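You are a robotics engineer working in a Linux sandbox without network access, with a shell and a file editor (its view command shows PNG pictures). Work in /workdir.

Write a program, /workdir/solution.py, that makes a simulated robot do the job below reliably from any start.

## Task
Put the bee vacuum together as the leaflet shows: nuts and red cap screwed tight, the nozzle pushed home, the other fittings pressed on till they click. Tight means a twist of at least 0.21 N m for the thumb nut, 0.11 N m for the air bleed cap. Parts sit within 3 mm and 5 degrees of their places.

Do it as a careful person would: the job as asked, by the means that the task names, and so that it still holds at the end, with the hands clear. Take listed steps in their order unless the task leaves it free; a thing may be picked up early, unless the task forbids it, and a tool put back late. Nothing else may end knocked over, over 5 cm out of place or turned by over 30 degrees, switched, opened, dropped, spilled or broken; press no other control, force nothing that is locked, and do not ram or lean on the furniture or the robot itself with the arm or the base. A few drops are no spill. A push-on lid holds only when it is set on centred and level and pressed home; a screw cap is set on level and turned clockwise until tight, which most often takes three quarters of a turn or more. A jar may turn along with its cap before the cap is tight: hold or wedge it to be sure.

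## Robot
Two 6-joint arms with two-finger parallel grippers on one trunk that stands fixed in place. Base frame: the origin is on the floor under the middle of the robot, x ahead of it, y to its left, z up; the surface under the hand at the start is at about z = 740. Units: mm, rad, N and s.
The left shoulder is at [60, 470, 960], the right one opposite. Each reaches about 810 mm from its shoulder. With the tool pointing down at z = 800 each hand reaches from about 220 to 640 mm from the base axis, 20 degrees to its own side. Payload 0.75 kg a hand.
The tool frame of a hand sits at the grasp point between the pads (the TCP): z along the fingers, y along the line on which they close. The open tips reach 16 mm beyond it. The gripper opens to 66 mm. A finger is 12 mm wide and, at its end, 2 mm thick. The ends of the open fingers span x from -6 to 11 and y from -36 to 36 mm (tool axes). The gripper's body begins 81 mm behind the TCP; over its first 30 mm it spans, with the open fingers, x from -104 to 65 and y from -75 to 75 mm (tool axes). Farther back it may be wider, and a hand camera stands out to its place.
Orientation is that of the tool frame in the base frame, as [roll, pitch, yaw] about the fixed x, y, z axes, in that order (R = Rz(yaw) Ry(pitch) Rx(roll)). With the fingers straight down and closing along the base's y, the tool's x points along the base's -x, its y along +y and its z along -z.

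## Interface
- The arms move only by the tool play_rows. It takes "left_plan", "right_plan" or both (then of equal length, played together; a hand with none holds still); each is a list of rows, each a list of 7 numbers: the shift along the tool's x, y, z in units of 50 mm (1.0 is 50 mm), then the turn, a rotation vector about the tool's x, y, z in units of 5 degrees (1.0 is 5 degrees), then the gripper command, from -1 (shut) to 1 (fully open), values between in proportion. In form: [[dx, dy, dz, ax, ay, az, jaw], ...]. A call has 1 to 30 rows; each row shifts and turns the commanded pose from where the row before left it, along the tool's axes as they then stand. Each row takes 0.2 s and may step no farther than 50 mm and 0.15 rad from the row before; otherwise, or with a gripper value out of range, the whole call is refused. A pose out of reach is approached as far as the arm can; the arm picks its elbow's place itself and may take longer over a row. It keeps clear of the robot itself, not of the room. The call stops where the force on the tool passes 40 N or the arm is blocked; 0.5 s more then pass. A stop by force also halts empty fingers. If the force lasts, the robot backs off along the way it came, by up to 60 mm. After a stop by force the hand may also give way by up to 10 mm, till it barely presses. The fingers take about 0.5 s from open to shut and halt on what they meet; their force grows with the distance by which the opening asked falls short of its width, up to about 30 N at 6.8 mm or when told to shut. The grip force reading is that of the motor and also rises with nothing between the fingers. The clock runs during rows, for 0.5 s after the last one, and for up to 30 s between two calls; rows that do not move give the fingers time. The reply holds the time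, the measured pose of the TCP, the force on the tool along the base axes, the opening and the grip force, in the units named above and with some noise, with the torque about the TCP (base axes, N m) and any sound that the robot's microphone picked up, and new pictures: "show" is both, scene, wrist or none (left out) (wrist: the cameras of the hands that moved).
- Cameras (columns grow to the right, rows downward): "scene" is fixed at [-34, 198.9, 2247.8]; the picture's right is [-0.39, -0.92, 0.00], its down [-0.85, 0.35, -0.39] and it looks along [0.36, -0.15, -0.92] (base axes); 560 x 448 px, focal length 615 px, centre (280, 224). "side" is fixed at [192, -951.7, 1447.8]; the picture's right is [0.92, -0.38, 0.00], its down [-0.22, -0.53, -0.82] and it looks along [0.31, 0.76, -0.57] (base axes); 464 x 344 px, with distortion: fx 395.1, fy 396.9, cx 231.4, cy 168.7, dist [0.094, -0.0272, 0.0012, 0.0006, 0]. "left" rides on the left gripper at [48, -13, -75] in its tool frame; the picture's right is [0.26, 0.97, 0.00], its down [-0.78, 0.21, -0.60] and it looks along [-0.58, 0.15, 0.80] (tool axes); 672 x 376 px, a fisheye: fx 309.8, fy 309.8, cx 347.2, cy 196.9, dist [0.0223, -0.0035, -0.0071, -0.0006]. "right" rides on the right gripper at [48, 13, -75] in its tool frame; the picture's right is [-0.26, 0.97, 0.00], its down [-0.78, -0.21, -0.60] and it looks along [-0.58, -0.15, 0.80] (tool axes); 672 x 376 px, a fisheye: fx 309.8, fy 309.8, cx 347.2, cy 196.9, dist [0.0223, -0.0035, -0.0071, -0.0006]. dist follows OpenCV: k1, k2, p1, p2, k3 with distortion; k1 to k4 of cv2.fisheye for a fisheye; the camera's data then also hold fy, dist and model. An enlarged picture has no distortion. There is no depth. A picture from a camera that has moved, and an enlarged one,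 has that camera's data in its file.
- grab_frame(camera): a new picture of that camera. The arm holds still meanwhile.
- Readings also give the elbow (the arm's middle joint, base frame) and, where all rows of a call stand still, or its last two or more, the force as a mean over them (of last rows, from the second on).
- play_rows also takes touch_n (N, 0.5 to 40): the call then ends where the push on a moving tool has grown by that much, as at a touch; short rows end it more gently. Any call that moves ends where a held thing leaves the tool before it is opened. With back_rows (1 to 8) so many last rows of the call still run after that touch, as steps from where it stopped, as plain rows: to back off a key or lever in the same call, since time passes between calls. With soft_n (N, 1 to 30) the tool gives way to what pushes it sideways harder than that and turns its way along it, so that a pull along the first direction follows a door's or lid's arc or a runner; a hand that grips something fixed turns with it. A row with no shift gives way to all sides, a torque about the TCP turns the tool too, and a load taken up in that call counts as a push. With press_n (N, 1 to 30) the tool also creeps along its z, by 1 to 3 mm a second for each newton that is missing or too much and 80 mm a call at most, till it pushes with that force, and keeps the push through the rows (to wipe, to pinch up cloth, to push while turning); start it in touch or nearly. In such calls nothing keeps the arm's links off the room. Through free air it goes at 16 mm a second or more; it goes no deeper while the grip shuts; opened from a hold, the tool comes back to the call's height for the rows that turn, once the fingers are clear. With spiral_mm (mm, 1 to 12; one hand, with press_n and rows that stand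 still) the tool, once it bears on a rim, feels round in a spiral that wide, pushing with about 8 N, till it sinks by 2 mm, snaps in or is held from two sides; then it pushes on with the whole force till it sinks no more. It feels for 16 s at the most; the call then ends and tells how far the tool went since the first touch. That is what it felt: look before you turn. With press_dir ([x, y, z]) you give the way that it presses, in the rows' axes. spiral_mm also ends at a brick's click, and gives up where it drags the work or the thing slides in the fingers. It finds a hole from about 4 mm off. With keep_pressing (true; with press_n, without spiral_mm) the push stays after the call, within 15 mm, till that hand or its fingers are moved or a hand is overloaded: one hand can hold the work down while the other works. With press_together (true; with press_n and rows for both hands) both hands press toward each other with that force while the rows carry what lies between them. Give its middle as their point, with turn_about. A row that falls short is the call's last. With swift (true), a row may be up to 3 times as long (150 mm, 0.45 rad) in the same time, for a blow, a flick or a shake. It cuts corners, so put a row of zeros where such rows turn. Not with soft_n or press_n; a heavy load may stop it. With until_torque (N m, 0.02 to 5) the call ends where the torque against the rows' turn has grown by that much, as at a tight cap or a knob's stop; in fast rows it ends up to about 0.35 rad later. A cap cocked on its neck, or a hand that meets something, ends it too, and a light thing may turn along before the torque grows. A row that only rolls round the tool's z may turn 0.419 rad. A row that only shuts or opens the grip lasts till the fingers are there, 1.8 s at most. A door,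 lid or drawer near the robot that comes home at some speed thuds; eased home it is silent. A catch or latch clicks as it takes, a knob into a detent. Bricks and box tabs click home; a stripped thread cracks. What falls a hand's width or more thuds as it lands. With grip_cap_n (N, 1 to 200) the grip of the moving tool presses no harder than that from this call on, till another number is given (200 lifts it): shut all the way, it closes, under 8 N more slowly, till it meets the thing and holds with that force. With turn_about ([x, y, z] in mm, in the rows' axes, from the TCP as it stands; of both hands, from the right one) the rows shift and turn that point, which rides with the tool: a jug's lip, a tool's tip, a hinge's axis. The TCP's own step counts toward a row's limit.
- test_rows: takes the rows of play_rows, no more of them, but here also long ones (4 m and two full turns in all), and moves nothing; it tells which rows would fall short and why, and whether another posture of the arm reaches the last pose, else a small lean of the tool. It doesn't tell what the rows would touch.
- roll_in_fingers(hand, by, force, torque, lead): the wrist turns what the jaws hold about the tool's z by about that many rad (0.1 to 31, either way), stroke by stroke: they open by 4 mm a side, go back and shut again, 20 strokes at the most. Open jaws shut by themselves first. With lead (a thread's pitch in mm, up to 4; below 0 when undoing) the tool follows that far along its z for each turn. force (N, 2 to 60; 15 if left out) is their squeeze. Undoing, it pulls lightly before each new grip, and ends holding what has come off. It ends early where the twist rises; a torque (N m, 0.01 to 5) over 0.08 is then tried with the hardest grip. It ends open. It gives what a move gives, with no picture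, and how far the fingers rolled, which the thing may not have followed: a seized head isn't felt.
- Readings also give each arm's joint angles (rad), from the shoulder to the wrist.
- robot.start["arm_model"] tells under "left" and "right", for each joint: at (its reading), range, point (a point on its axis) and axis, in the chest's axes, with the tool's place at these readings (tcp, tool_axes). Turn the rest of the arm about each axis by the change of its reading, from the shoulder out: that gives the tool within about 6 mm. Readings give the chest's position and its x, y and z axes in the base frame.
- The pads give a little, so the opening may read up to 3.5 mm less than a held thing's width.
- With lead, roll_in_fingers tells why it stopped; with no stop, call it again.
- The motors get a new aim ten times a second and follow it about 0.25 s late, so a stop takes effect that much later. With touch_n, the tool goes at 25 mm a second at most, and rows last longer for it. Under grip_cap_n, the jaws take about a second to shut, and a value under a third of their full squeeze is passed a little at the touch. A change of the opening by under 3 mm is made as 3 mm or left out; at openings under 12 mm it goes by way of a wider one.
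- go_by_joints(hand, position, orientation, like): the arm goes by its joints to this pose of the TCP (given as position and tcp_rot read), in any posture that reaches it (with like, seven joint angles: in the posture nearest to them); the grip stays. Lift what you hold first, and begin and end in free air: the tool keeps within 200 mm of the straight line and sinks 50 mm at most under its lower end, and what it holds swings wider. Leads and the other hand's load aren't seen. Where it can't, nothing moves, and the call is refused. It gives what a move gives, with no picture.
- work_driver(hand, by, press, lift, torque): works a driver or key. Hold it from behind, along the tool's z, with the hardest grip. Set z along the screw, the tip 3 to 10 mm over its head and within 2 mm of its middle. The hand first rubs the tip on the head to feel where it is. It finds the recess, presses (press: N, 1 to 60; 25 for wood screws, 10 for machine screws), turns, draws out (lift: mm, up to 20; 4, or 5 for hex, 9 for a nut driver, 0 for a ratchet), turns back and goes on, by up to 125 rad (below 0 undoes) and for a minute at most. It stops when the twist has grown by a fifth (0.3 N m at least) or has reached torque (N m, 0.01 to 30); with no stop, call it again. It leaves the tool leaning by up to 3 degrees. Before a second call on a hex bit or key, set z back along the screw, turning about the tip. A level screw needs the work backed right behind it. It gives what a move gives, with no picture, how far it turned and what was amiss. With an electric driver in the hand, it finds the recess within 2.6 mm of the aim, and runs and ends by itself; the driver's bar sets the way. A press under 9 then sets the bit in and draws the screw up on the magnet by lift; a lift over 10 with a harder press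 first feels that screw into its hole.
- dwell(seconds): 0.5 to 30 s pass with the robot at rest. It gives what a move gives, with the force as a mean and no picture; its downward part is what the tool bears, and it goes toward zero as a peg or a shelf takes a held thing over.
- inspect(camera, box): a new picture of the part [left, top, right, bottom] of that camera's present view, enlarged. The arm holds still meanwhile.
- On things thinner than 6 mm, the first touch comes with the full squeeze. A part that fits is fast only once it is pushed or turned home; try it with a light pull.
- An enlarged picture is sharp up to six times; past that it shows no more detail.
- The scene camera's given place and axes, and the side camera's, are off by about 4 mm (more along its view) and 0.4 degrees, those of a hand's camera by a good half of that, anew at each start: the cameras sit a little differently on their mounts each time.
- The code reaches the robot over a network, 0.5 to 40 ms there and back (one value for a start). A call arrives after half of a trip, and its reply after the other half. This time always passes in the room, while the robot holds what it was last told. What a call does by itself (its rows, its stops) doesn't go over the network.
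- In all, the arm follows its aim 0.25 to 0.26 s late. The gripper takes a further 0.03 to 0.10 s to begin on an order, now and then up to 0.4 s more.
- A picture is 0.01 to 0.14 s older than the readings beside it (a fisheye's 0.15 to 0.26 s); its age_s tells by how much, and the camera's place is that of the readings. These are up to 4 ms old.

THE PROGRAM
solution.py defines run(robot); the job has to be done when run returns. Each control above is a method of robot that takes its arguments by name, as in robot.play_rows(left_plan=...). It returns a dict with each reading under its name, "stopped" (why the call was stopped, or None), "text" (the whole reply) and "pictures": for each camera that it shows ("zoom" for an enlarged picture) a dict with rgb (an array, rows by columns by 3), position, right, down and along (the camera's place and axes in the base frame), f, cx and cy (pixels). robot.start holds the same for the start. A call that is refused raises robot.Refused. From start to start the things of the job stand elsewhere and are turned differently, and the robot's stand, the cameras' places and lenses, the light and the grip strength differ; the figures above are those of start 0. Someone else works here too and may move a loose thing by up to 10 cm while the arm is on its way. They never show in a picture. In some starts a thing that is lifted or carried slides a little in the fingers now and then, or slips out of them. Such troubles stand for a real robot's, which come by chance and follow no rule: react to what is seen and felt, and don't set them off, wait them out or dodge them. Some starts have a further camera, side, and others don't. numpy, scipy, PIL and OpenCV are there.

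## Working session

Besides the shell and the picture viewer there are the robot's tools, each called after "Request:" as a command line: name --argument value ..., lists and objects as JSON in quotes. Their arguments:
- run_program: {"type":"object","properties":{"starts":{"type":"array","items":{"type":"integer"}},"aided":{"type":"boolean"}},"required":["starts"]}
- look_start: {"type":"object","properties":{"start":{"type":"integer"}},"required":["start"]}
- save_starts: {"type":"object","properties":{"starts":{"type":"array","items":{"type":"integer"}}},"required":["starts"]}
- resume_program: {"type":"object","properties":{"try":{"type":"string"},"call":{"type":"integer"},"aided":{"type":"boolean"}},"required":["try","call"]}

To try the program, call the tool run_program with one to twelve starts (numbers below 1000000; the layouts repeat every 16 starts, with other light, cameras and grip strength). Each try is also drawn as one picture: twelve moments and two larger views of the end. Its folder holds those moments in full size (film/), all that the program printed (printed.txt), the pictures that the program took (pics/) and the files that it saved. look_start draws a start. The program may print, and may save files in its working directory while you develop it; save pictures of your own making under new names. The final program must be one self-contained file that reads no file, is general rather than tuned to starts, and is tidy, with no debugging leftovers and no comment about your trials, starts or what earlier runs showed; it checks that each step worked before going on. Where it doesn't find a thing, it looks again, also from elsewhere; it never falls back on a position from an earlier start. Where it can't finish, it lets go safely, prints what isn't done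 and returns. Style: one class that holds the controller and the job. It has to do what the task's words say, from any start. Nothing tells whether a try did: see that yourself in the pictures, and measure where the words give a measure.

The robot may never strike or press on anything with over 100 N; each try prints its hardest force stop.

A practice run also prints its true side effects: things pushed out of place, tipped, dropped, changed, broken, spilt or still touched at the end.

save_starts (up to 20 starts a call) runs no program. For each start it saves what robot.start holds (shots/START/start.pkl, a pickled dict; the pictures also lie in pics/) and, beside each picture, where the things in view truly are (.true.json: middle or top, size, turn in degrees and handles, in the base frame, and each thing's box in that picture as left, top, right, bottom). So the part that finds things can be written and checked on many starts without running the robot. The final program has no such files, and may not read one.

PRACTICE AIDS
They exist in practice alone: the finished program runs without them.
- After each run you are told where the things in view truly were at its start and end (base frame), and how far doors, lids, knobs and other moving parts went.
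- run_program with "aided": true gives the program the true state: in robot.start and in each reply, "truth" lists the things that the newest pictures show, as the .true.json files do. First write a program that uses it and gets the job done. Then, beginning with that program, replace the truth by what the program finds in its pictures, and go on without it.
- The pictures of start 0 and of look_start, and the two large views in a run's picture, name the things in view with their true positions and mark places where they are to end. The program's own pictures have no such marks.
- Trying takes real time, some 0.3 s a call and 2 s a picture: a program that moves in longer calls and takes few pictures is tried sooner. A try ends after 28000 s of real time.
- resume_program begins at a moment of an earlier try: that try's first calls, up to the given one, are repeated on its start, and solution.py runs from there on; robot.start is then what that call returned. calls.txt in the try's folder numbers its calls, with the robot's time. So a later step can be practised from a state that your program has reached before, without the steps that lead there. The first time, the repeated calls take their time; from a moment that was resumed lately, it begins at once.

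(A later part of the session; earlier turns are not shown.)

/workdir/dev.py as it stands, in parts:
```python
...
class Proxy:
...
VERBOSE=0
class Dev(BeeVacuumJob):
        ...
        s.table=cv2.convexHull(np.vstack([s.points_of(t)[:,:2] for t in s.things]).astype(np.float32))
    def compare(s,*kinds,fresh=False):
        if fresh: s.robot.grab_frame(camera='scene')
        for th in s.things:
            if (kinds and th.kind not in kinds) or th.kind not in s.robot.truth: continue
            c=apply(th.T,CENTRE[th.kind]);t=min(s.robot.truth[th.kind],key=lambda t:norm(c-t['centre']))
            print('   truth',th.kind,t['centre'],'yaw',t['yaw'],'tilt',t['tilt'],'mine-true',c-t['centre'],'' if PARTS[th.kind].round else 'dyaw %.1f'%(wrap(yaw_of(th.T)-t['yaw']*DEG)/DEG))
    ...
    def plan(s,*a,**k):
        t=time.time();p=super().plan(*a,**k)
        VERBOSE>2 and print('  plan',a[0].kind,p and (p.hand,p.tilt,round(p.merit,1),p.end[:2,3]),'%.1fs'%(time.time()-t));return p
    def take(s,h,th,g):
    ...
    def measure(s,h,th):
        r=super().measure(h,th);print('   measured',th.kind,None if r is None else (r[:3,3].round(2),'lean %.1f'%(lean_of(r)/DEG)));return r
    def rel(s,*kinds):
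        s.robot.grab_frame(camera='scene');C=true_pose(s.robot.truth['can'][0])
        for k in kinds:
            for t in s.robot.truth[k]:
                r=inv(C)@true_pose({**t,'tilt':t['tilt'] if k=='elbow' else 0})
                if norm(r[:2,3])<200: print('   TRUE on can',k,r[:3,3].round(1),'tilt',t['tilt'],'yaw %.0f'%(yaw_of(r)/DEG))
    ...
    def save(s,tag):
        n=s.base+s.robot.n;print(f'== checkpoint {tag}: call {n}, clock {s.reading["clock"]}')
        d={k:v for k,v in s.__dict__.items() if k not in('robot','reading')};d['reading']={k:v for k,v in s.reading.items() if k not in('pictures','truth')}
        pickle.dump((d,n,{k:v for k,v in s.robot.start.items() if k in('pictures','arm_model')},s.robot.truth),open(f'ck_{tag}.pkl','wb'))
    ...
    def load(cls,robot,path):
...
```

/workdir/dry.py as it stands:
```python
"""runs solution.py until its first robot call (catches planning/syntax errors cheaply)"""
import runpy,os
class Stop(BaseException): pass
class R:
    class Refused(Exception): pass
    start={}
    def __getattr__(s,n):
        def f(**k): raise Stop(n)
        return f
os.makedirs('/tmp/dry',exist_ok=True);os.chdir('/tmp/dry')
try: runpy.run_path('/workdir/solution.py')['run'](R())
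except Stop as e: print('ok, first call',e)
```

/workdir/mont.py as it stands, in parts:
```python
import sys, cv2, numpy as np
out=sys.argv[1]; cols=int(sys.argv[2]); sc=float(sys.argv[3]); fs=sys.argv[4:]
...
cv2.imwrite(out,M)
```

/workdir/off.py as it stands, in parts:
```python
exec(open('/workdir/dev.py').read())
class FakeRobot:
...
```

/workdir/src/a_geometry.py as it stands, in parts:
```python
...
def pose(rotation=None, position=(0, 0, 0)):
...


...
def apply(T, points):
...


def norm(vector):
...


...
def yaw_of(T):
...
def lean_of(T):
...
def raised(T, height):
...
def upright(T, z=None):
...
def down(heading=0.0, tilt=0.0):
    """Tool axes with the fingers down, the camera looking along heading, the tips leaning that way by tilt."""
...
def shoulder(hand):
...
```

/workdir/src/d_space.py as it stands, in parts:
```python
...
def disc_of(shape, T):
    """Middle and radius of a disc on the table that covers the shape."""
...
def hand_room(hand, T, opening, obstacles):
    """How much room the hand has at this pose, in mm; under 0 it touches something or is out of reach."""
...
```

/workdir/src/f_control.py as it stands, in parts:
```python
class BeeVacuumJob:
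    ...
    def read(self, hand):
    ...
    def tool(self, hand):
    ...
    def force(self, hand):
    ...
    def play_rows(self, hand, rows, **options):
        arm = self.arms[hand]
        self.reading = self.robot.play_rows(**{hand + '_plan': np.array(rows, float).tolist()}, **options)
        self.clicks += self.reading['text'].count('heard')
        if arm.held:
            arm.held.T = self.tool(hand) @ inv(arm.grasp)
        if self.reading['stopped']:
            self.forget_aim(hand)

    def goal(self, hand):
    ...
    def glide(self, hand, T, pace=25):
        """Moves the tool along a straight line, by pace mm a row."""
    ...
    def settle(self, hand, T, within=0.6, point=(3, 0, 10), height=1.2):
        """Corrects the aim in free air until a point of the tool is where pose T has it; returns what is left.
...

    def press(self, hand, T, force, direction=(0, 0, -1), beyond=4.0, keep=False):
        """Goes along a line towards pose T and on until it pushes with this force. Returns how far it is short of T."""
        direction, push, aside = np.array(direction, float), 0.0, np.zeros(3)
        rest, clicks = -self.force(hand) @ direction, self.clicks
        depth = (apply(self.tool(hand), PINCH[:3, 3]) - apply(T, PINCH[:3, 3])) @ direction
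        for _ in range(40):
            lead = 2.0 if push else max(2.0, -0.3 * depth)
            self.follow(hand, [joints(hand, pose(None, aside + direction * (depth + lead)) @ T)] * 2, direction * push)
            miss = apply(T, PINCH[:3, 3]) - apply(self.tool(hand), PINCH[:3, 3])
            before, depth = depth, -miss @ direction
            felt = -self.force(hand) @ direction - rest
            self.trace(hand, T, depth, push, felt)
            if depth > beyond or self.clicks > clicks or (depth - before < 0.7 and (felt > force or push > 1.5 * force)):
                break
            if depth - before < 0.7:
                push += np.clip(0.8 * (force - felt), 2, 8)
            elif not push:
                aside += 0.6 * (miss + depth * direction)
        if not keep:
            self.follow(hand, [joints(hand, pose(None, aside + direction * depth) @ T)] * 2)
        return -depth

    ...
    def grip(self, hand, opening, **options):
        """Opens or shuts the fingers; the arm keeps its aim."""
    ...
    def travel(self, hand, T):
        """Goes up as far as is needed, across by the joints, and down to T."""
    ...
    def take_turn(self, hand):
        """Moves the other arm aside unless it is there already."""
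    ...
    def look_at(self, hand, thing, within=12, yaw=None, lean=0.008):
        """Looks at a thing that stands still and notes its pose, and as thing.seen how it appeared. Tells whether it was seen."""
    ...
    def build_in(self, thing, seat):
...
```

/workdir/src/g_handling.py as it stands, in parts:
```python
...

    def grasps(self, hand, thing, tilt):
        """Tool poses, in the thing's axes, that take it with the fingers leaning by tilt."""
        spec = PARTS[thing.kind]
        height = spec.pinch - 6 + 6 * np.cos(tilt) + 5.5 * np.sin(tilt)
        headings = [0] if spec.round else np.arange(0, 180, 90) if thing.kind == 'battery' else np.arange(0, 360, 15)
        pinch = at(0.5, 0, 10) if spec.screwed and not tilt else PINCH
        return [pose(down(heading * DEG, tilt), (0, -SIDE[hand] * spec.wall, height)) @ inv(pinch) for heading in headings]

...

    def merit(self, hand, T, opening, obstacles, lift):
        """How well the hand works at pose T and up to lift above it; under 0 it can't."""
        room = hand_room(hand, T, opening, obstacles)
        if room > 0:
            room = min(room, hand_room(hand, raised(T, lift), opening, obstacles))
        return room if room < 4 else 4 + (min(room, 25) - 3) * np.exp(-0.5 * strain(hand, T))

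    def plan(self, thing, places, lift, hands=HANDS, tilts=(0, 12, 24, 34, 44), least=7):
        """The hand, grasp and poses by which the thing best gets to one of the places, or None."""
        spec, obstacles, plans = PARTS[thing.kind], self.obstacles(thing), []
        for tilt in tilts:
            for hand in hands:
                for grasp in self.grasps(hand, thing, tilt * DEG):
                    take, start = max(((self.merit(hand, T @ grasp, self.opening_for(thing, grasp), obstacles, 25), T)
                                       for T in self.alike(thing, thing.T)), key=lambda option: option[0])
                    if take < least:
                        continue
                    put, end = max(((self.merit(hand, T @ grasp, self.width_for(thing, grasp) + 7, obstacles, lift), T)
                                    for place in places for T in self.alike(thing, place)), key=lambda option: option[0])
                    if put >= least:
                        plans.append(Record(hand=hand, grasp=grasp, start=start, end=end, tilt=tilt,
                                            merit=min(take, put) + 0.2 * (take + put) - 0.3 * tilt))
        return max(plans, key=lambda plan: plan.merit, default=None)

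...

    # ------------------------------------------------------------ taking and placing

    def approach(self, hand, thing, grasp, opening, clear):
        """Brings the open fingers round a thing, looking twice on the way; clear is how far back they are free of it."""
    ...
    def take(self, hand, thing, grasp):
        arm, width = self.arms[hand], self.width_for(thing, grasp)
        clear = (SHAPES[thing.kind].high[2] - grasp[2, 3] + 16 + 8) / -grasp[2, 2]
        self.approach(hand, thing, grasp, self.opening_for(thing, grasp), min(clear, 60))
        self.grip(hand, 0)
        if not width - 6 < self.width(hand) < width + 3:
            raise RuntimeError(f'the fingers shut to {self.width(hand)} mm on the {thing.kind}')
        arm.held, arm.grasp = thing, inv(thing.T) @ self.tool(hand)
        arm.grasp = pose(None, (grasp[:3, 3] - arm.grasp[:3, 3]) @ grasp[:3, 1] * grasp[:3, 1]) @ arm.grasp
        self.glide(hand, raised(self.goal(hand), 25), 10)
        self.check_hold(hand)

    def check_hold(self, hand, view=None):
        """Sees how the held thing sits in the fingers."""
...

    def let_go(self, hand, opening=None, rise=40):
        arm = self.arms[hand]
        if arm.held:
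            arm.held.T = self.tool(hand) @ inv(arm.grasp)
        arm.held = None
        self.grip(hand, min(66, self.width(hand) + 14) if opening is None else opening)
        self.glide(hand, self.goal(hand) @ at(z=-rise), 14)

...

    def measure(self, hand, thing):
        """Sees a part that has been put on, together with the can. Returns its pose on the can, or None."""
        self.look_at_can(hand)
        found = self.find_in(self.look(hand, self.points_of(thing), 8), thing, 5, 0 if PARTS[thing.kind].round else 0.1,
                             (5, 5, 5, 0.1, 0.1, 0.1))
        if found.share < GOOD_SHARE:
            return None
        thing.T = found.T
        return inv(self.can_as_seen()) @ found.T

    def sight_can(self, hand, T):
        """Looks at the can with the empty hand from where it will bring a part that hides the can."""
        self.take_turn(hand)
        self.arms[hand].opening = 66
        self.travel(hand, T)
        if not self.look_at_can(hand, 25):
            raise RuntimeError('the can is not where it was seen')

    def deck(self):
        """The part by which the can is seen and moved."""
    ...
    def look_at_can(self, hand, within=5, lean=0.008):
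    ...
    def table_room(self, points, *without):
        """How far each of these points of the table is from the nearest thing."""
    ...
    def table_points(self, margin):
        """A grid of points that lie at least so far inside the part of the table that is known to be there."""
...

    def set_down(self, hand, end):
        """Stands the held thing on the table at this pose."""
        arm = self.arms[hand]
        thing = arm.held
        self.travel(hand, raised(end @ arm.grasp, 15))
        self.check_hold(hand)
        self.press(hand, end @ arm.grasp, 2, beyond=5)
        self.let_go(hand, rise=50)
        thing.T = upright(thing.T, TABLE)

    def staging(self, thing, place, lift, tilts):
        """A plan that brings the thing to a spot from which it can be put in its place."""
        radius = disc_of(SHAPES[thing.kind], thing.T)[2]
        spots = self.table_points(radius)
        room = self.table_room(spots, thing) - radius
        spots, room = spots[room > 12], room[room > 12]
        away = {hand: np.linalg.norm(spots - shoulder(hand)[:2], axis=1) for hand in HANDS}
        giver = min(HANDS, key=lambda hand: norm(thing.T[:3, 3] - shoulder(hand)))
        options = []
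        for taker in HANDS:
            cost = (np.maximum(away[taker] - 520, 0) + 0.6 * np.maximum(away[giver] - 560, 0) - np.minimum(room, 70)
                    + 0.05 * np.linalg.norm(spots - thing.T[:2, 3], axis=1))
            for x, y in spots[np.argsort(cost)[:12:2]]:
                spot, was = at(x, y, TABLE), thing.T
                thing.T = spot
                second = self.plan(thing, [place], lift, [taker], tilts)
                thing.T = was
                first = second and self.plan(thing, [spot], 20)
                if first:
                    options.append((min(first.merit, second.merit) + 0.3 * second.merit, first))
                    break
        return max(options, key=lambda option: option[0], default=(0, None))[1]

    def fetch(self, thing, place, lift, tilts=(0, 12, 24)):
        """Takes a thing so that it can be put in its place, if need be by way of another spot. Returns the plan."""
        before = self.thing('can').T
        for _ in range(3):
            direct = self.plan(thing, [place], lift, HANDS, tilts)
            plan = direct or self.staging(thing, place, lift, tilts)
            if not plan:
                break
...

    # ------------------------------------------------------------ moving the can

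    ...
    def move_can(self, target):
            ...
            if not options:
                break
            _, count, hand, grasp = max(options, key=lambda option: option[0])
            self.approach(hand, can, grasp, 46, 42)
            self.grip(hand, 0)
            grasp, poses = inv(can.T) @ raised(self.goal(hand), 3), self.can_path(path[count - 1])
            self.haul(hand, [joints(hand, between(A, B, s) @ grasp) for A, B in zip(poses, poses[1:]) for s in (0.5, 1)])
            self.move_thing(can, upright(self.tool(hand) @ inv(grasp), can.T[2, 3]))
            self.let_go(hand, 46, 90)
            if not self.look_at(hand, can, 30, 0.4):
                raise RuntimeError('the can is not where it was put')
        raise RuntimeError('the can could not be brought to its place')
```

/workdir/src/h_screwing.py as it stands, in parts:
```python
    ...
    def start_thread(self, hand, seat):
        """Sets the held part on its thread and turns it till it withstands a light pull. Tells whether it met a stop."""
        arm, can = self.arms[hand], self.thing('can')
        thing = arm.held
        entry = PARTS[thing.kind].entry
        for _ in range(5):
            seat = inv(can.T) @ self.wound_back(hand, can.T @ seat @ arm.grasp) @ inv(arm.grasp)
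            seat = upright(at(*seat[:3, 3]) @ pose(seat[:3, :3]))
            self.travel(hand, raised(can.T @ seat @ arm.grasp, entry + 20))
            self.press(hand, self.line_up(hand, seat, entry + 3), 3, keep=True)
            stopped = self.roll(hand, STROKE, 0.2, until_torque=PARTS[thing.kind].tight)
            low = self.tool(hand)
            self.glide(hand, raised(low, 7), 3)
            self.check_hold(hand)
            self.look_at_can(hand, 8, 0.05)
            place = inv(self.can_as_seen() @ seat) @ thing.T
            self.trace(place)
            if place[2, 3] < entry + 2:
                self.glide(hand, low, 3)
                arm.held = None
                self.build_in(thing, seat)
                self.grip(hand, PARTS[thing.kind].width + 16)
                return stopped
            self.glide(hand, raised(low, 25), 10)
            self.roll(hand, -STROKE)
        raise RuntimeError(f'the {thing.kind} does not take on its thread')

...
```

```bash
cd /workdir && cat > src/e_parts.py <<'E'


# ---------------------------------------------------------------- what is known of each part

STROKE = 5.5  # of the wrist when it turns a nut
WRIST_FRICTION = 0.07  # N m
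GENTLE = 7.0  # N, the most that a part is pushed with before it has entered its seat
SURE_SHARE = 0.72
GOOD_SHARE = 0.5  # of a model's edges must be found in a picture
PINCH = at(3, 0, 10)  # the point between the pads at which things are taken
ANY_TILT = (0, 12, 24, 34, 44, 56, 68)
FEELING_ROUND = ((0, 0), (0, 0), (1.3, 0), (-1.3, 0), (0, 1.3), (0, -1.3), (2.6, 0), (-2.6, 0), (0, 2.6), (0, -2.6))


def part(pinch, width, seat, entry, force, tilts=(0, 12, 24), round=True, wall=0.0, wide=False, clicks=False, tight=0.0):
    """pinch: height at which it is taken; seat: its place on the can; entry: how far before that it first meets the rest;
    force: what presses it home; tilts: of the hand that fits it; wall: radius of the wall by which it is taken;
    wide: it hides the can from the hand that holds it; tight: the twist asked for, if it is screwed on."""
    return Record(pinch=pinch, width=width, seat=seat, entry=entry, force=force, tilts=tilts, round=round, wall=wall,
                  wide=wide, clicks=clicks, tight=tight)


PLATE_TOP = at(z=129)
NOZZLE_SEAT = ELBOW_TUBE @ at(z=50)
PARTS = {
    'can': part(108, 22, ORIGIN, 0, 0, round=False),
    'board': part(0, 0, ORIGIN, 0, 0, round=False),
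    'cage': part(93, 2, at(z=6), 14, 4, wall=49, wide=True),
    'cage top': part(17, 30, at(z=100), 6, 26, clicks=True),
    'ring': part(9, 8, at(z=115), 6, 3, wall=79.5, wide=True),
    'plate': part(16, 28, at(z=123), 14, 8, (0, 12, 24, 34), round=False, wide=True),
    'nut': part(11, 27.4, PLATE_TOP, 9, 3, (0,), tight=0.21),
    'cap': part(11, 28.6, PLATE_TOP @ BLEED_NECK, 12, 3, (0,), tight=0.11),
    'filter': part(16.5, 39, PLATE_TOP @ MOTOR_SEAT, 9, 12),
    'motor': part(50, 54, PLATE_TOP @ MOTOR_SEAT, 20, 30, (0, 12, 24, 34), clicks=True),
    'battery': part(38, 30, PLATE_TOP @ BATTERY_BAY, 13, 28, (0, 12, 24, 34), round=False, clicks=True),
    'muffler': part(14, 45, PLATE_TOP @ MOTOR_SEAT @ at(z=65), 12, 28, (0, 12, 24, 34), clicks=True),
    'elbow': part(33, 28, PLATE_TOP, 20, 28, (32, 40, 48), round=False, clicks=True),
    'nozzle': part(48, 34, PLATE_TOP @ NOZZLE_SEAT, 25, 28, (0, 10, 20, 30)),
}
LUG_GRASPS = [lug @ pose(down(heading * DEG, tilt * DEG), (3, 0, 110)) @ inv(PINCH)
              for lug in LUGS for heading, tilt in ((0, 0), (180, 0), (180, 25), (180, 50))]
TUBE_GRASPS = [pose(rot(y=roll * DEG) @ down(side * np.pi / 2, side * pitch * DEG), (0, -25, 55)) @ inv(PINCH)
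               for roll in (0, -25, 25, -65, 65) for pitch in (15, 0, -15, -30, -45, -60) for side in (1, -1)]


def grasps(hand, kind, tilts):
    """Tool poses, in a part's axes, that take it with the fingers leaning by one of the tilts, each with its tilt."""
    spec, result = PARTS[kind], []
    for tilt in tilts:
        lean = tilt * DEG
        if kind == 'elbow':  # by its upright leg, with the hand over the tube, it can be pressed on in one go
            poses = [pose(down(-np.pi / 2, -lean), (0, -1, spec.pinch))]
        elif kind == 'nozzle':
            poses = [pose(CRADLE[:3, :3].T @ down(0, lean), (0, 0, spec.pinch))]
        else:
            height = spec.pinch - 6 + 6 * np.cos(lean) + 5.5 * np.sin(lean)
            headings = [0] if spec.round else (0, 90) if kind == 'battery' else range(0, 360, 15)
            poses = [pose(down(heading * DEG, lean), (0, -SIDE[hand] * spec.wall, height)) for heading in headings]
        result += [(T @ inv(at(0.5, 0, 10) if spec.tight and not tilt else PINCH), tilt) for T in poses]
    return result


def alike(kind, T):
    """The poses in which a part looks and fits as at pose T."""
    turns = range(0, 360, 15) if PARTS[kind].round else (0, 180) if kind == 'battery' else (0,)
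    return [T @ at(yaw=turn * DEG) for turn in turns]


def width_for(kind, grasp):
    return 46 if kind == 'battery' and abs(grasp[1, 1]) > 0.7 else PARTS[kind].width


def opening_for(kind, grasp):
    return min(66, width_for(kind, grasp) + (12 if kind in ('elbow', 'nozzle') else 22))
E
python3 - <<'E'
s=open('/workdir/src/g_handling.py').read()
a=s.index("    def grasps(self");b=s.index("    def merit(self")
s=s[:a]+s[b:]
a=s.index("    def plan(self");b=s.index("    # ------------------------------------------------------------ taking and placing")
s=s[:a]+'''    def plan(self, thing, place, tilts, hands=HANDS, lift=20):
        """The hand, grasp and poses by which the thing best gets to a place, or None. Without tilts any grasp will do."""
        kind, obstacles, plans = thing.kind, self.obstacles(thing), []
        for hand in hands:
            loose = [(grasp, 0) for grasp in TUBE_GRASPS] if kind == 'elbow' else grasps(hand, kind, ANY_TILT)
            for grasp, tilt in grasps(hand, kind, tilts) if tilts else loose:
                take, start = max(((self.merit(hand, T @ grasp, opening_for(kind, grasp), obstacles, 25), T)
                                   for T in alike(kind, thing.T)), key=lambda option: option[0])
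                if take < LEAST_MERIT:
                    continue
                put, end = max(((self.merit(hand, T @ grasp, width_for(kind, grasp) + 3, obstacles, lift, T[:3, 2]), T)
                                for T in alike(kind, place)), key=lambda option: option[0])
                if put >= LEAST_MERIT:
                    plans.append(Record(hand=hand, grasp=grasp, start=start, end=end, tilt=tilt,
                                        merit=min(take, put) + 0.2 * (take + put) - 0.3 * tilt))
        return max(plans, key=lambda plan: plan.merit, default=None)

'''+s[b:]
s=s.replace('''    def merit(self, hand, T, opening, obstacles, lift):
        """How well the hand works at pose T and up to lift above it; under 0 it can't."""''','''    def merit(self, hand, T, opening, obstacles, lift, way=(0, 0, 1)):
        """How well the hand works at pose T and up to lift from it along a way; under 0 it can't."""''')
s=s.replace("hand_room(hand, raised(T, lift), opening, obstacles))","hand_room(hand, pose(None, lift * np.array(way)) @ T, opening, obstacles))")
s=s.replace("self.width_for(thing, grasp)","width_for(thing.kind, grasp)").replace("self.opening_for(thing, grasp)","opening_for(thing.kind, grasp)")
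s=s.replace('''        clear = (SHAPES[thing.kind].high[2] - grasp[2, 3] + 16 + 8) / -grasp[2, 2]
        self.approach(hand, thing, grasp, opening_for(thing.kind, grasp), min(clear, 60))
''','''        near = apply(inv(grasp), SHAPES[thing.kind].points)
        clear = 16 + 8 - near[abs(near[:, 0]) < 30, 2].min()
        self.approach(hand, thing, grasp, opening_for(thing.kind, grasp), min(clear, 60))
''')
a=s.index("    def let_go(self");b=s.index("    def measure(self")
s=s[:a]+'''    def let_go(self, hand, rise=40):
        """Opens the fingers as far as there is room for, and draws them back."""
        arm = self.arms[hand]
        thing, T, width = arm.held, self.tool(hand), self.width(hand)
        obstacles = self.obstacles()
        arm.held = None
        self.grip(hand, next((min(66, width + more) for more in (18, 14, 10, 7)
                              if hand_room(hand, T, width + more, obstacles) > 6), min(66, width + 5)))
        self.glide(hand, self.goal(hand) @ at(z=-rise), 14)

    def line_up(self, hand, base, seat, before):
        """Holds the part so far before its seat, by what the hand's camera sees of it and of the base.

        Returns the part's pose at the seat."""
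        arm = self.arms[hand]
        for _ in range(3):
            self.check_hold(hand)
            if not self.look_at(hand, base, 5) and not PARTS[arm.held.kind].wide:
                raise RuntimeError(f'the {base.kind} is not where it was seen')
            place = base.seen @ inv(base.seat) @ seat
            T = place @ at(z=before) @ arm.grasp
            far = norm(self.tool(hand)[:3, 3] - T[:3, 3])
            if far > 2:
                self.glide(hand, T, 8)
            if far < 12:
                break
        self.settle(hand, T, 0.5, apply(inv(arm.grasp), (0, 0, 0)), 1.2 if lean_of(place) < 1 else 0.5)
        return place

    def insert(self, hand, base, seat, entry, force):
        """Brings the held part into a seat, feeling round where it lands on the rim. Returns how far it stays short."""
        arm = self.arms[hand]
        self.travel(hand, base.T @ inv(base.seat) @ seat @ at(z=entry + 22) @ arm.grasp)
        for aside in FEELING_ROUND:
            place = self.line_up(hand, base, seat @ at(*aside), entry + 3)
            short = self.press(hand, place @ arm.grasp, force, -place[:3, 2], entry)
            if short < entry - 2.5:
                return short
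            self.glide(hand, place @ at(z=entry + 8) @ arm.grasp, 8)
        raise RuntimeError(f'the {arm.held.kind} does not enter its seat')

'''+s[b:]
s=s.replace("self.let_go(hand, 46, 90)","self.let_go(hand, 90)")
a=s.index("    def set_down(self");b=s.index("    # ------------------------------------------------------------ moving the can")
s=s[:a]+'''    def set_down(self, hand, end):
        """Stands the held thing at this pose on the table, or the elbow on the peg."""
        arm = self.arms[hand]
        thing = arm.held
        if thing.kind == 'elbow':
            board = self.thing('board')
            self.insert(hand, board, inv(board.T) @ end, 16, 3)
        else:
            self.travel(hand, raised(end @ arm.grasp, 15))
            self.check_hold(hand)
            self.press(hand, end @ arm.grasp, 2)
        self.let_go(hand, 50)
        thing.T = upright(thing.T, end[2, 3])

    def free_spots(self, thing, taker):
        """Poses at which the thing can stand while a hand takes it anew, the likeliest first."""
        if thing.kind == 'elbow':
            return [self.thing('board').T @ PEG @ at(yaw=turn * DEG) for turn in range(0, 360, 20)]
        radius = disc_of(SHAPES[thing.kind], thing.T)[2]
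        spots = self.table_points(radius)
        room = self.table_room(spots, thing) - radius
        spots, room = spots[room > 12], room[room > 12]
        away = {hand: np.linalg.norm(spots - shoulder(hand)[:2], axis=1) for hand in HANDS}
        giver = min(HANDS, key=lambda hand: norm(thing.T[:3, 3] - shoulder(hand)))
        cost = (np.maximum(away[taker] - 520, 0) + 0.6 * np.maximum(away[giver] - 560, 0) - np.minimum(room, 70)
                + 0.05 * np.linalg.norm(spots - thing.T[:2, 3], axis=1))
        return [at(x, y, TABLE) for x, y in spots[np.argsort(cost)[:12:3]]]

    def staging(self, thing, place):
        """A plan that brings the thing to a spot from which it can be put in its place."""
        spec, options = PARTS[thing.kind], []
        for taker in HANDS:
            for spot in self.free_spots(thing, taker):
                thing.T, was = spot, thing.T
                second = self.plan(thing, place, spec.tilts, [taker], spec.entry + 22)
                thing.T = was
                first = second and self.plan(thing, spot, None, lift=38 if thing.kind == 'elbow' else 20)
                if first:
                    options.append((first.merit + second.merit, first))
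        return max(options, key=lambda option: option[0], default=(0, None))[1]

    def fetch(self, thing, seat):
        """Takes a thing so that it can be put in its seat, if need be by way of another spot.

        Returns the hand and the seat, turned as suits that hand."""
        spec, can = PARTS[thing.kind], self.thing('can')
        for _ in range(3):
            direct = self.plan(thing, can.T @ seat, spec.tilts, HANDS, spec.entry + 22)
            plan = direct or self.staging(thing, can.T @ seat)
            if not plan:
                break
            turned_seat = inv(can.T) @ plan.end
            if direct and spec.wide:
                self.sight_can(plan.hand, raised(plan.end @ plan.grasp, 70))
            thing.T = plan.start
            self.take(plan.hand, thing, plan.grasp)
            if direct:
                return plan.hand, turned_seat
            self.set_down(plan.hand, plan.end)
        raise RuntimeError(f'no hand can bring the {thing.kind} to its place')

'''+s[b:]
open('/workdir/src/g_handling.py','w').write(s)
s=open('/workdir/src/f_control.py').read()
s=s.replace('''def press(self, hand, T, force, direction=(0, 0, -1), beyond=4.0, keep=False):
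        """Goes along a line towards pose T and on until it pushes with this force. Returns how far it is short of T."""''','''def press(self, hand, T, force, direction=(0, 0, -1), entry=100.0, keep=False):
        """Goes along a line towards pose T and on until it pushes with this force, or a click is heard.

        It stays gentle until it is nearer to T than entry. Returns how far it is short of T."""''')
s=s.replace('''            if depth > beyond or self.clicks > clicks or (depth - before < 0.7 and (felt > force or push > 1.5 * force)):
                break
            if depth - before < 0.7:
                push += np.clip(0.8 * (force - felt), 2, 8)
''','''            limit = force if -depth < entry - 2.5 else min(force, GENTLE)
            if depth > 7 or self.clicks > clicks or (depth - before < 0.7 and (felt > limit or push > 1.5 * limit)):
                break
            if depth - before < 0.7:
                push += np.clip(0.8 * (limit - felt), 2, 8)
''')
s=s.replace("self.reading['text'].count('heard')","len(re.findall('snap|click', self.reading['text']))")
open('/workdir/src/f_control.py','w').write(s)
s=open('/workdir/src/h_screwing.py').read()
s=s.replace("self.press(hand, self.line_up(hand, seat, entry + 3), 3, keep=True)","self.press(hand, self.line_up(hand, self.deck(), seat, entry + 3) @ arm.grasp, 3, keep=True)")
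open('/workdir/src/h_screwing.py','w').write(s)
s=open('/workdir/src/e_parts.py').read()
s=s.replace("SURE_SHARE =","LEAST_MERIT = 5.0\nSURE_SHARE =")
open('/workdir/src/e_parts.py','w').write(s)
s=open('/workdir/dev.py').read()
s=s.replace("""        VERBOSE>2 and""","""        VERBOSE>2 and""")
s=s.replace("    def compare(s","""    def add_board(s):
        s.things.append(Record(kind='board',T=upright(s.thing('nozzle').T@inv(CRADLE),TABLE),built=False,seat=ORIGIN))
    def compare(s""")
open('/workdir/dev.py','w').write(s)
E
cat > solution.py <<'E'
exec(open('/workdir/dev.py').read())
def run(robot):
    global VERBOSE
    s=Dev.load(Proxy(robot),'/workdir/runs/040_start4/ck_looked.pkl');VERBOSE=1
    can=s.thing('can');el=s.thing('elbow');nz=s.thing('nozzle');nz.T=pose(rot(y=-np.pi/2),(500,-531.5,764.3));s.add_board()
    h,seat=s.fetch(el,PARTS['elbow'].seat);s.save('elbow_held')
    print('short',s.insert(h,s.deck(),seat,20,28))
    s.let_go(h,70);r=s.measure(h,el);s.build_in(el,seat if r is None else r);print('yaw',yaw_of(el.seat)/DEG);s.rel('elbow');s.save('elbow')
E
time python3 dry.py
```

```text
 take elbow right at [ 500.39 -626.91] tilt 22 clock 1464.7
ok, first call play_rows
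real	0m1.172s
user	0m1.268s
sys	0m0.060s
```

Request:
resume_program --try "040_start4" --call 940 --aided true

```text
start 4: the program crashed; ended at 1494 s after 20 calls; force stops 0; side effects: bv pipe is still touched; bv pipe does not stay where it was left; picture: runs/041_start4/film.png
truly, at the start (base frame, mm): vacuum can middle [392.0, -127.0, 808.0], turned -173.0 degrees; mesh catch cage middle [659.0, 71.0, 790.0], turned -175.0 degrees; seal ring middle [392.0, 157.0, 744.0], turned -83.0 degrees; vacuum top plate middle [388.0, -362.0, 753.0], turned -87.0 degrees; fan filter middle [411.0, 303.0, 749.0], turned 109.0 degrees; suction nozzle middle [450.0, -534.0, 765.0], turned -90.0 degrees; catch cage top middle [570.0, 236.0, 751.0], turned -72.0 degrees; thumb nut middle [527.0, 50.0, 748.0], turned 92.0 degrees; thumb nut middle [456.0, 396.0, 748.0], turned -51.0 degrees; thumb nut middle [268.0, 64.0, 748.0], turned -101.0 degrees; air bleed cap middle [554.0, 350.0, 748.0], turned -16.0 degrees; fan motor middle [684.0, -578.0, 777.0], turned 127.0 degrees; exhaust muffler middle [356.0, -574.0, 753.0], turned -10.0 degrees; battery pack middle [583.0, -134.0, 765.0], turned -6.0 degrees; inlet elbow middle [524.0, -667.0, 761.0], turned 33.0 degrees
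truly, at the end (base frame, mm): vacuum can middle [395.0, 82.0, 808.0], turned 21.0 degrees; seal ring middle [401.0, 69.0, 859.0], turned 97.0 degrees; vacuum top plate middle [395.0, 83.0, 876.0], turned 21.0 degrees; suction nozzle middle [450.0, -534.0, 765.0], turned -90.0 degrees; thumb nut middle [365.0, 161.0, 877.0], turned 171.0 degrees; thumb nut middle [325.0, 5.0, 877.0], turned -80.0 degrees; thumb nut middle [497.0, 71.0, 877.0], turned 156.0 degrees; air bleed cap middle [420.0, 16.0, 877.0], turned 114.0 degrees; fan motor middle [350.0, 77.0, 907.0], turned -160.0 degrees; exhaust muffler middle [350.0, 77.0, 947.0], turned -84.0 degrees; battery pack middle [438.0, 106.0, 895.0], turned -160.0 degrees; inlet elbow middle [579.0, -513.0, 805.0], turned 140.0 degrees; bee vacuum leaflet middle [818.0, -306.0, 873.0], turned -92.0 degrees
 take elbow right at [ 500.39 -626.91] tilt 22 clock 1464.7
    fit ov000 elbow 0.92 n104 [ 504.4 -629.9  750. ] lean 36.9
    fit ov001 elbow 0.90 n97 [ 504.5 -630.   749.8] lean 37.1
    settle 1 left 1.54
    settle 4 left 0.74
    fit ov002 elbow 0.91 n77 [ 505.3 -629.6  773.8] lean 36.9
   width 26.8 grasp off [-0.73 -0.03  0.26  0.29  0.22 -0.11]
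    fit ov003 elbow 0.94 n80 [ 566.5 -531.1  789.5] lean 0.4
    fit ov004 board 0.88 n43 [ 497.8 -531.9  739.4] lean 0.1
    fit ov005 elbow 0.94 n80 [ 564.4 -531.2  770. ] lean 0.3
    fit ov006 board 0.80 n24 [ 498.1 -531.9  739.2] lean 0.1
Traceback (most recent call last):
  File "solution.py", line 6, in run
    h,seat=s.fetch(el,PARTS['elbow'].seat);s.save('elbow_held')
           ~~~~~~~^^^^^^^^^^^^^^^^^^^^^^^^
  File "/workdir/job.py", line 1254, in fetch
  File "/workdir/job.py", line 1202, in set_down
  File "/workdir/job.py", line 1142, in insert
  File "/workdir/job.py", line 1126, in line_up
RuntimeError: the board is not where it was seen
```

```bash
cd /workdir && python3 mont.py v/a.png 3 0.7 runs/041_start4/ov/00[1-6].jpg
```

```text
(no output)
```

View /workdir/v/a.png

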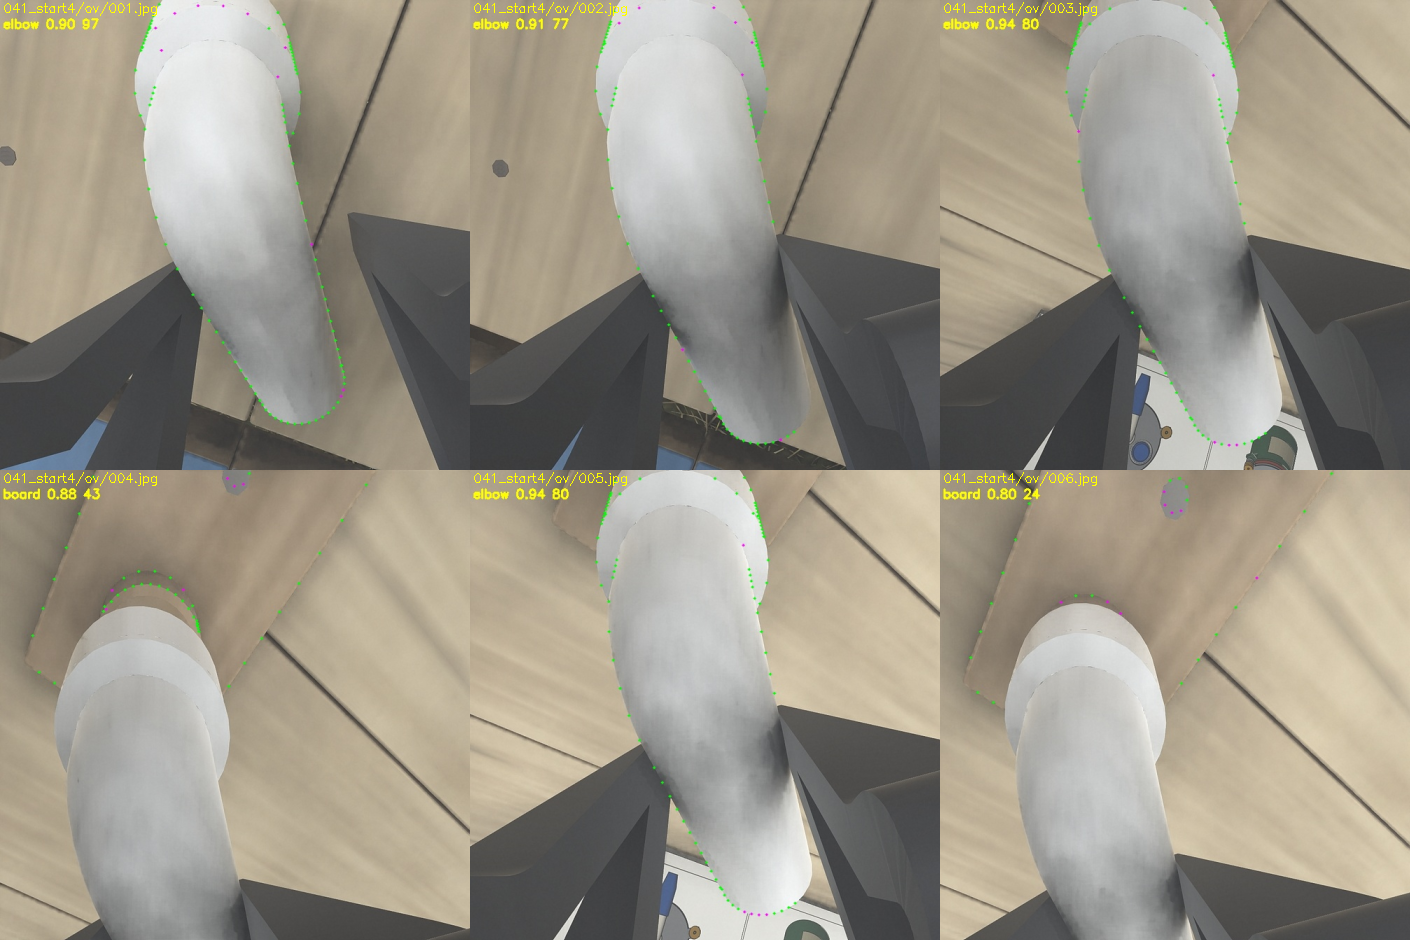

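```bash
cd /workdir && tail -12 runs/041_start4/calls.txt | cut -c1-200; python3 - <<'E'
import json,glob
for f in sorted(glob.glob('/workdir/runs/041_start4/pics/*zoom.json'))[-5:]:
    j=json.load(open(f));print(f[-14:],{k:j[k] for k in j if k in('f','cx','cy')},[round((v-j[c])/j['f'],3) for c in('cx','cy') for v in(0,672)])
import pickle
d=pickle.load(open('/workdir/runs/040_start4/ck_looked.pkl','rb'));p=d[2]['pictures']['right'];print(p['f'],p['cx'],p['cy'])
E
```

```text
949 1478.4 s play_rows
950 1479.1 s play_rows
951 1480.4 s play_rows
952 1482.8 s play_rows
953 1482.8 s inspect
954 1489.4 s play_rows
955 1491.3 s play_rows
956 1491.3 s inspect
957 1491.4 s inspect
958 1493.9 s play_rows
959 1493.9 s inspect
960 1494.0 s inspect
1033_zoom.json {'f': 657.1, 'cx': 374.6, 'cy': 497.5} [-0.57, 0.453, -0.757, 0.266]
1036_zoom.json {'f': 658.8, 'cx': 376.0, 'cy': 499.4} [-0.571, 0.449, -0.758, 0.262]
1037_zoom.json {'f': 672.7, 'cx': 277.3, 'cy': 751.2} [-0.412, 0.587, -1.117, -0.118]
1039_zoom.json {'f': 658.8, 'cx': 376.0, 'cy': 499.4} [-0.571, 0.449, -0.758, 0.262]
1040_zoom.json {'f': 617.7, 'cx': 275.9, 'cy': 701.4} [-0.447, 0.641, -1.136, -0.048]
309.8 347.2 196.9
```

```bash
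cd /workdir && python3 - <<'E'
s=open('/workdir/src/g_handling.py').read()
s=s.replace('''        arm = self.arms[hand]
        for _ in range(3):
            self.check_hold(hand)
            if not self.look_at(hand, base, 5) and not PARTS[arm.held.kind].wide:
                raise RuntimeError(f'the {base.kind} is not where it was seen')
''','''        arm = self.arms[hand]
        seen = PARTS[arm.held.kind].wide or base.kind == 'board'  # these were sighted beforehand
        for _ in range(3):
            self.check_hold(hand)
            seen |= self.look_at(hand, base, 5)
            if not seen:
                raise RuntimeError(f'the {base.kind} is not where it was seen')
''')
s=s.replace('''    def sight_can(self, hand, T):
        """Looks at the can with the empty hand from where it will bring a part that hides the can."""
        self.take_turn(hand)
        self.arms[hand].opening = 66
        self.travel(hand, T)
        if not self.look_at_can(hand, 25):
            raise RuntimeError('the can is not where it was seen')
''','''    def sight(self, hand, base, T):
        """Looks at a base with the empty hand from where it will bring a part that hides it."""
        self.take_turn(hand)
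        self.arms[hand].opening = 66
        self.travel(hand, T)
        if not self.look_at(hand, base, 20):
            raise RuntimeError(f'the {base.kind} is not where it was seen')
''')
s=s.replace('''                self.sight_can(plan.hand, raised(plan.end @ plan.grasp, 70))
''','''                self.sight(plan.hand, self.deck(), raised(plan.end @ plan.grasp, 70))
            if not direct and thing.kind == 'elbow':
                board = self.thing('board')
                self.sight(plan.hand, board, board.T @ pose(down(), (20, 0, 120)))
                plan.end = upright(at(*apply(board.T, PEG[:3, 3]), yaw_of(plan.end)))
''')
open('/workdir/src/g_handling.py','w').write(s)
E
python3 dry.py
```

```text
ok, first call play_rows
```

Request:
resume_program --try "040_start4" --call 940 --aided true

```text
start 4: the program ran to its end; ended at 1580 s after 94 calls; force stops 0; side effects: none; picture: runs/042_start4/film.png
truly, at the start (base frame, mm): vacuum can middle [392.0, -127.0, 808.0], turned -173.0 degrees; mesh catch cage middle [659.0, 71.0, 790.0], turned -175.0 degrees; seal ring middle [392.0, 157.0, 744.0], turned -83.0 degrees; vacuum top plate middle [388.0, -362.0, 753.0], turned -87.0 degrees; fan filter middle [411.0, 303.0, 749.0], turned 109.0 degrees; suction nozzle middle [450.0, -534.0, 765.0], turned -90.0 degrees; catch cage top middle [570.0, 236.0, 751.0], turned -72.0 degrees; thumb nut middle [527.0, 50.0, 748.0], turned 92.0 degrees; thumb nut middle [456.0, 396.0, 748.0], turned -51.0 degrees; thumb nut middle [268.0, 64.0, 748.0], turned -101.0 degrees; air bleed cap middle [554.0, 350.0, 748.0], turned -16.0 degrees; fan motor middle [684.0, -578.0, 777.0], turned 127.0 degrees; exhaust muffler middle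 [356.0, -574.0, 753.0], turned -10.0 degrees; battery pack middle [583.0, -134.0, 765.0], turned -6.0 degrees; inlet elbow middle [524.0, -667.0, 761.0], turned 33.0 degrees
truly, at the end (base frame, mm): vacuum can middle [395.0, 81.0, 808.0], turned 21.0 degrees; seal ring middle [401.0, 69.0, 859.0], turned 97.0 degrees; vacuum top plate middle [395.0, 82.0, 876.0], turned 21.0 degrees; suction nozzle middle [450.0, -534.0, 765.0], turned -90.0 degrees; thumb nut middle [365.0, 161.0, 877.0], turned 171.0 degrees; thumb nut middle [325.0, 5.0, 877.0], turned -80.0 degrees; thumb nut middle [497.0, 70.0, 877.0], turned 156.0 degrees; air bleed cap middle [420.0, 16.0, 877.0], turned 114.0 degrees; fan motor middle [350.0, 77.0, 907.0], turned -160.0 degrees; exhaust muffler middle [350.0, 77.0, 947.0], turned -84.0 degrees; battery pack middle [438.0, 106.0, 895.0], turned -160.0 degrees; inlet elbow middle [411.0, 40.0, 907.0], turned 20.0 degrees
 [-1.12 -0.11 -0.15 -0.23  0.36 -0.3 ]
    fit ov004 elbow 0.94 n78 [ 563.7 -530.9  787.5] lean 0.0
    fit ov005 board 0.59 n16 [ 501.4 -532.3  740.2] lean 0.1
    fit ov005 board 0.78 n28 [ 497.8 -532.2  739.4] lean 0.2
    fit ov006 elbow 0.93 n77 [ 562.8 -530.9  766.3] lean 0.4
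    fit ov007 board 0.73 n19 [ 498.3 -531.9  738.9] lean 0.0
    settle 8 left 0.42
     press d -13.9 push 0 felt 1.7 side [ 0.4 -0.4] [ 1. -0.]
     press d -11.6 push 0 felt 1.8 side [ 0.8 -0.2] [3. 0.]
     press d -9.3 push 0 felt 2.0 side [ 0.5 -0.4] [ 4. -1.]
     press d -8.5 push 0 felt 0.8 side [ 0.6 -0.2] [ 4. -1.]
     press d -8.2 push 0 felt 1.3 side [ 0.5 -0.2] [ 3. -1.]
     press d -7.4 push 2 felt 1.0 side [ 0.2 -0.1] [ 4. -0.]
     press d -5.6 push 2 felt 1.0 side [ 0.1 -0. ] [ 5. -0.]
     press d -4.4 push 2 felt 2.2 side [-0.1  0.3] [ 4. -0.]
     press d -2.7 push 2 felt 0.9 side [ 0.1 -0.1] [ 4. -0.]
     press d -1.1 push 2 felt 0.7 side [0.1 0. ] [ 5. -1.]
     press d 0.5 push 2 felt 2.3 side [0.1 0.1] [ 3. -1.]
     press d 0.6 push 2 felt 5.5 side [0.1 0.1] [ 3. -0.]
 take elbow right at [ 563.5 -532.1] tilt 32 clock 1518.0
    fit ov008 elbow 0.96 n81 [ 563.2 -532.   748.1] lean 7.1
    fit ov009 elbow 0.97 n68 [ 563.  -532.2  748.1] lean 7.5
    settle 10 left 4.26
    settle 10 left 0.71
    fit ov010 elbow 1.00 n17 [ 563.2 -532.2  775.5] lean 6.3
   width 26.8 grasp off [ 2.96  0.74 -6.33  1.87  1.05  1.65]
== checkpoint elbow_held: call 1009, clock 1546.0
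    fit ov011 elbow 0.94 n16 [394.2  60.4 886.1] lean 4.6
    fit ov012 plate 0.90 n76 [401.8  71.3 861.3] lean 0.1
    settle 5 left 0.17
     press d -15.8 push 0 felt -0.1 side [-0.1  0.4] [3. 4.]
     press d -14.2 push 0 felt 1.1 side [0.4 0.7] [6. 6.]
     press d -14.1 push 0 felt -0.1 side [0.3 0.6] [7. 8.]
     press d -5.8 push 8 felt 3.7 side [ 1.4 -1.2] [2. 3.]
     press d -5.2 push 8 felt 12.7 side [ 1.6 -1.4] [4. 4.]
     press d -5.2 push 16 felt 16.2 side [ 1.6 -1.3] [0. 0.]
     press d -5.1 push 24 felt 20.8 side [ 1.4 -1.5] [2. 3.]
     press d -5.0 push 30 felt 25.4 side [ 1.3 -1.6] [3. 4.]
     press d -4.8 push 32 felt 32.2 side [ 1.4 -1.6] [6. 5.]
short 4.793211374201141
    fit ov013 plate 0.89 n82 [402.8  71.9 861.9] lean 0.1
    fit ov014 elbow 0.78 n66 [402.4  72.6 873.9] lean 6.6
   measured elbow (array([ -0.16,   0.83, 134.96]), 'lean 6.6')
yaw -0.2018772991097854
   TRUE on can elbow [  0.8   2.5 136.8] tilt 8 yaw -1
== checkpoint elbow: call 1034, clock 1579.8
```

```bash
cd /workdir && python3 mont.py v/a.png 4 0.62 runs/042_start4/ov/00[7-9].jpg runs/042_start4/ov/01*.jpg
```

```text
(no output)
```

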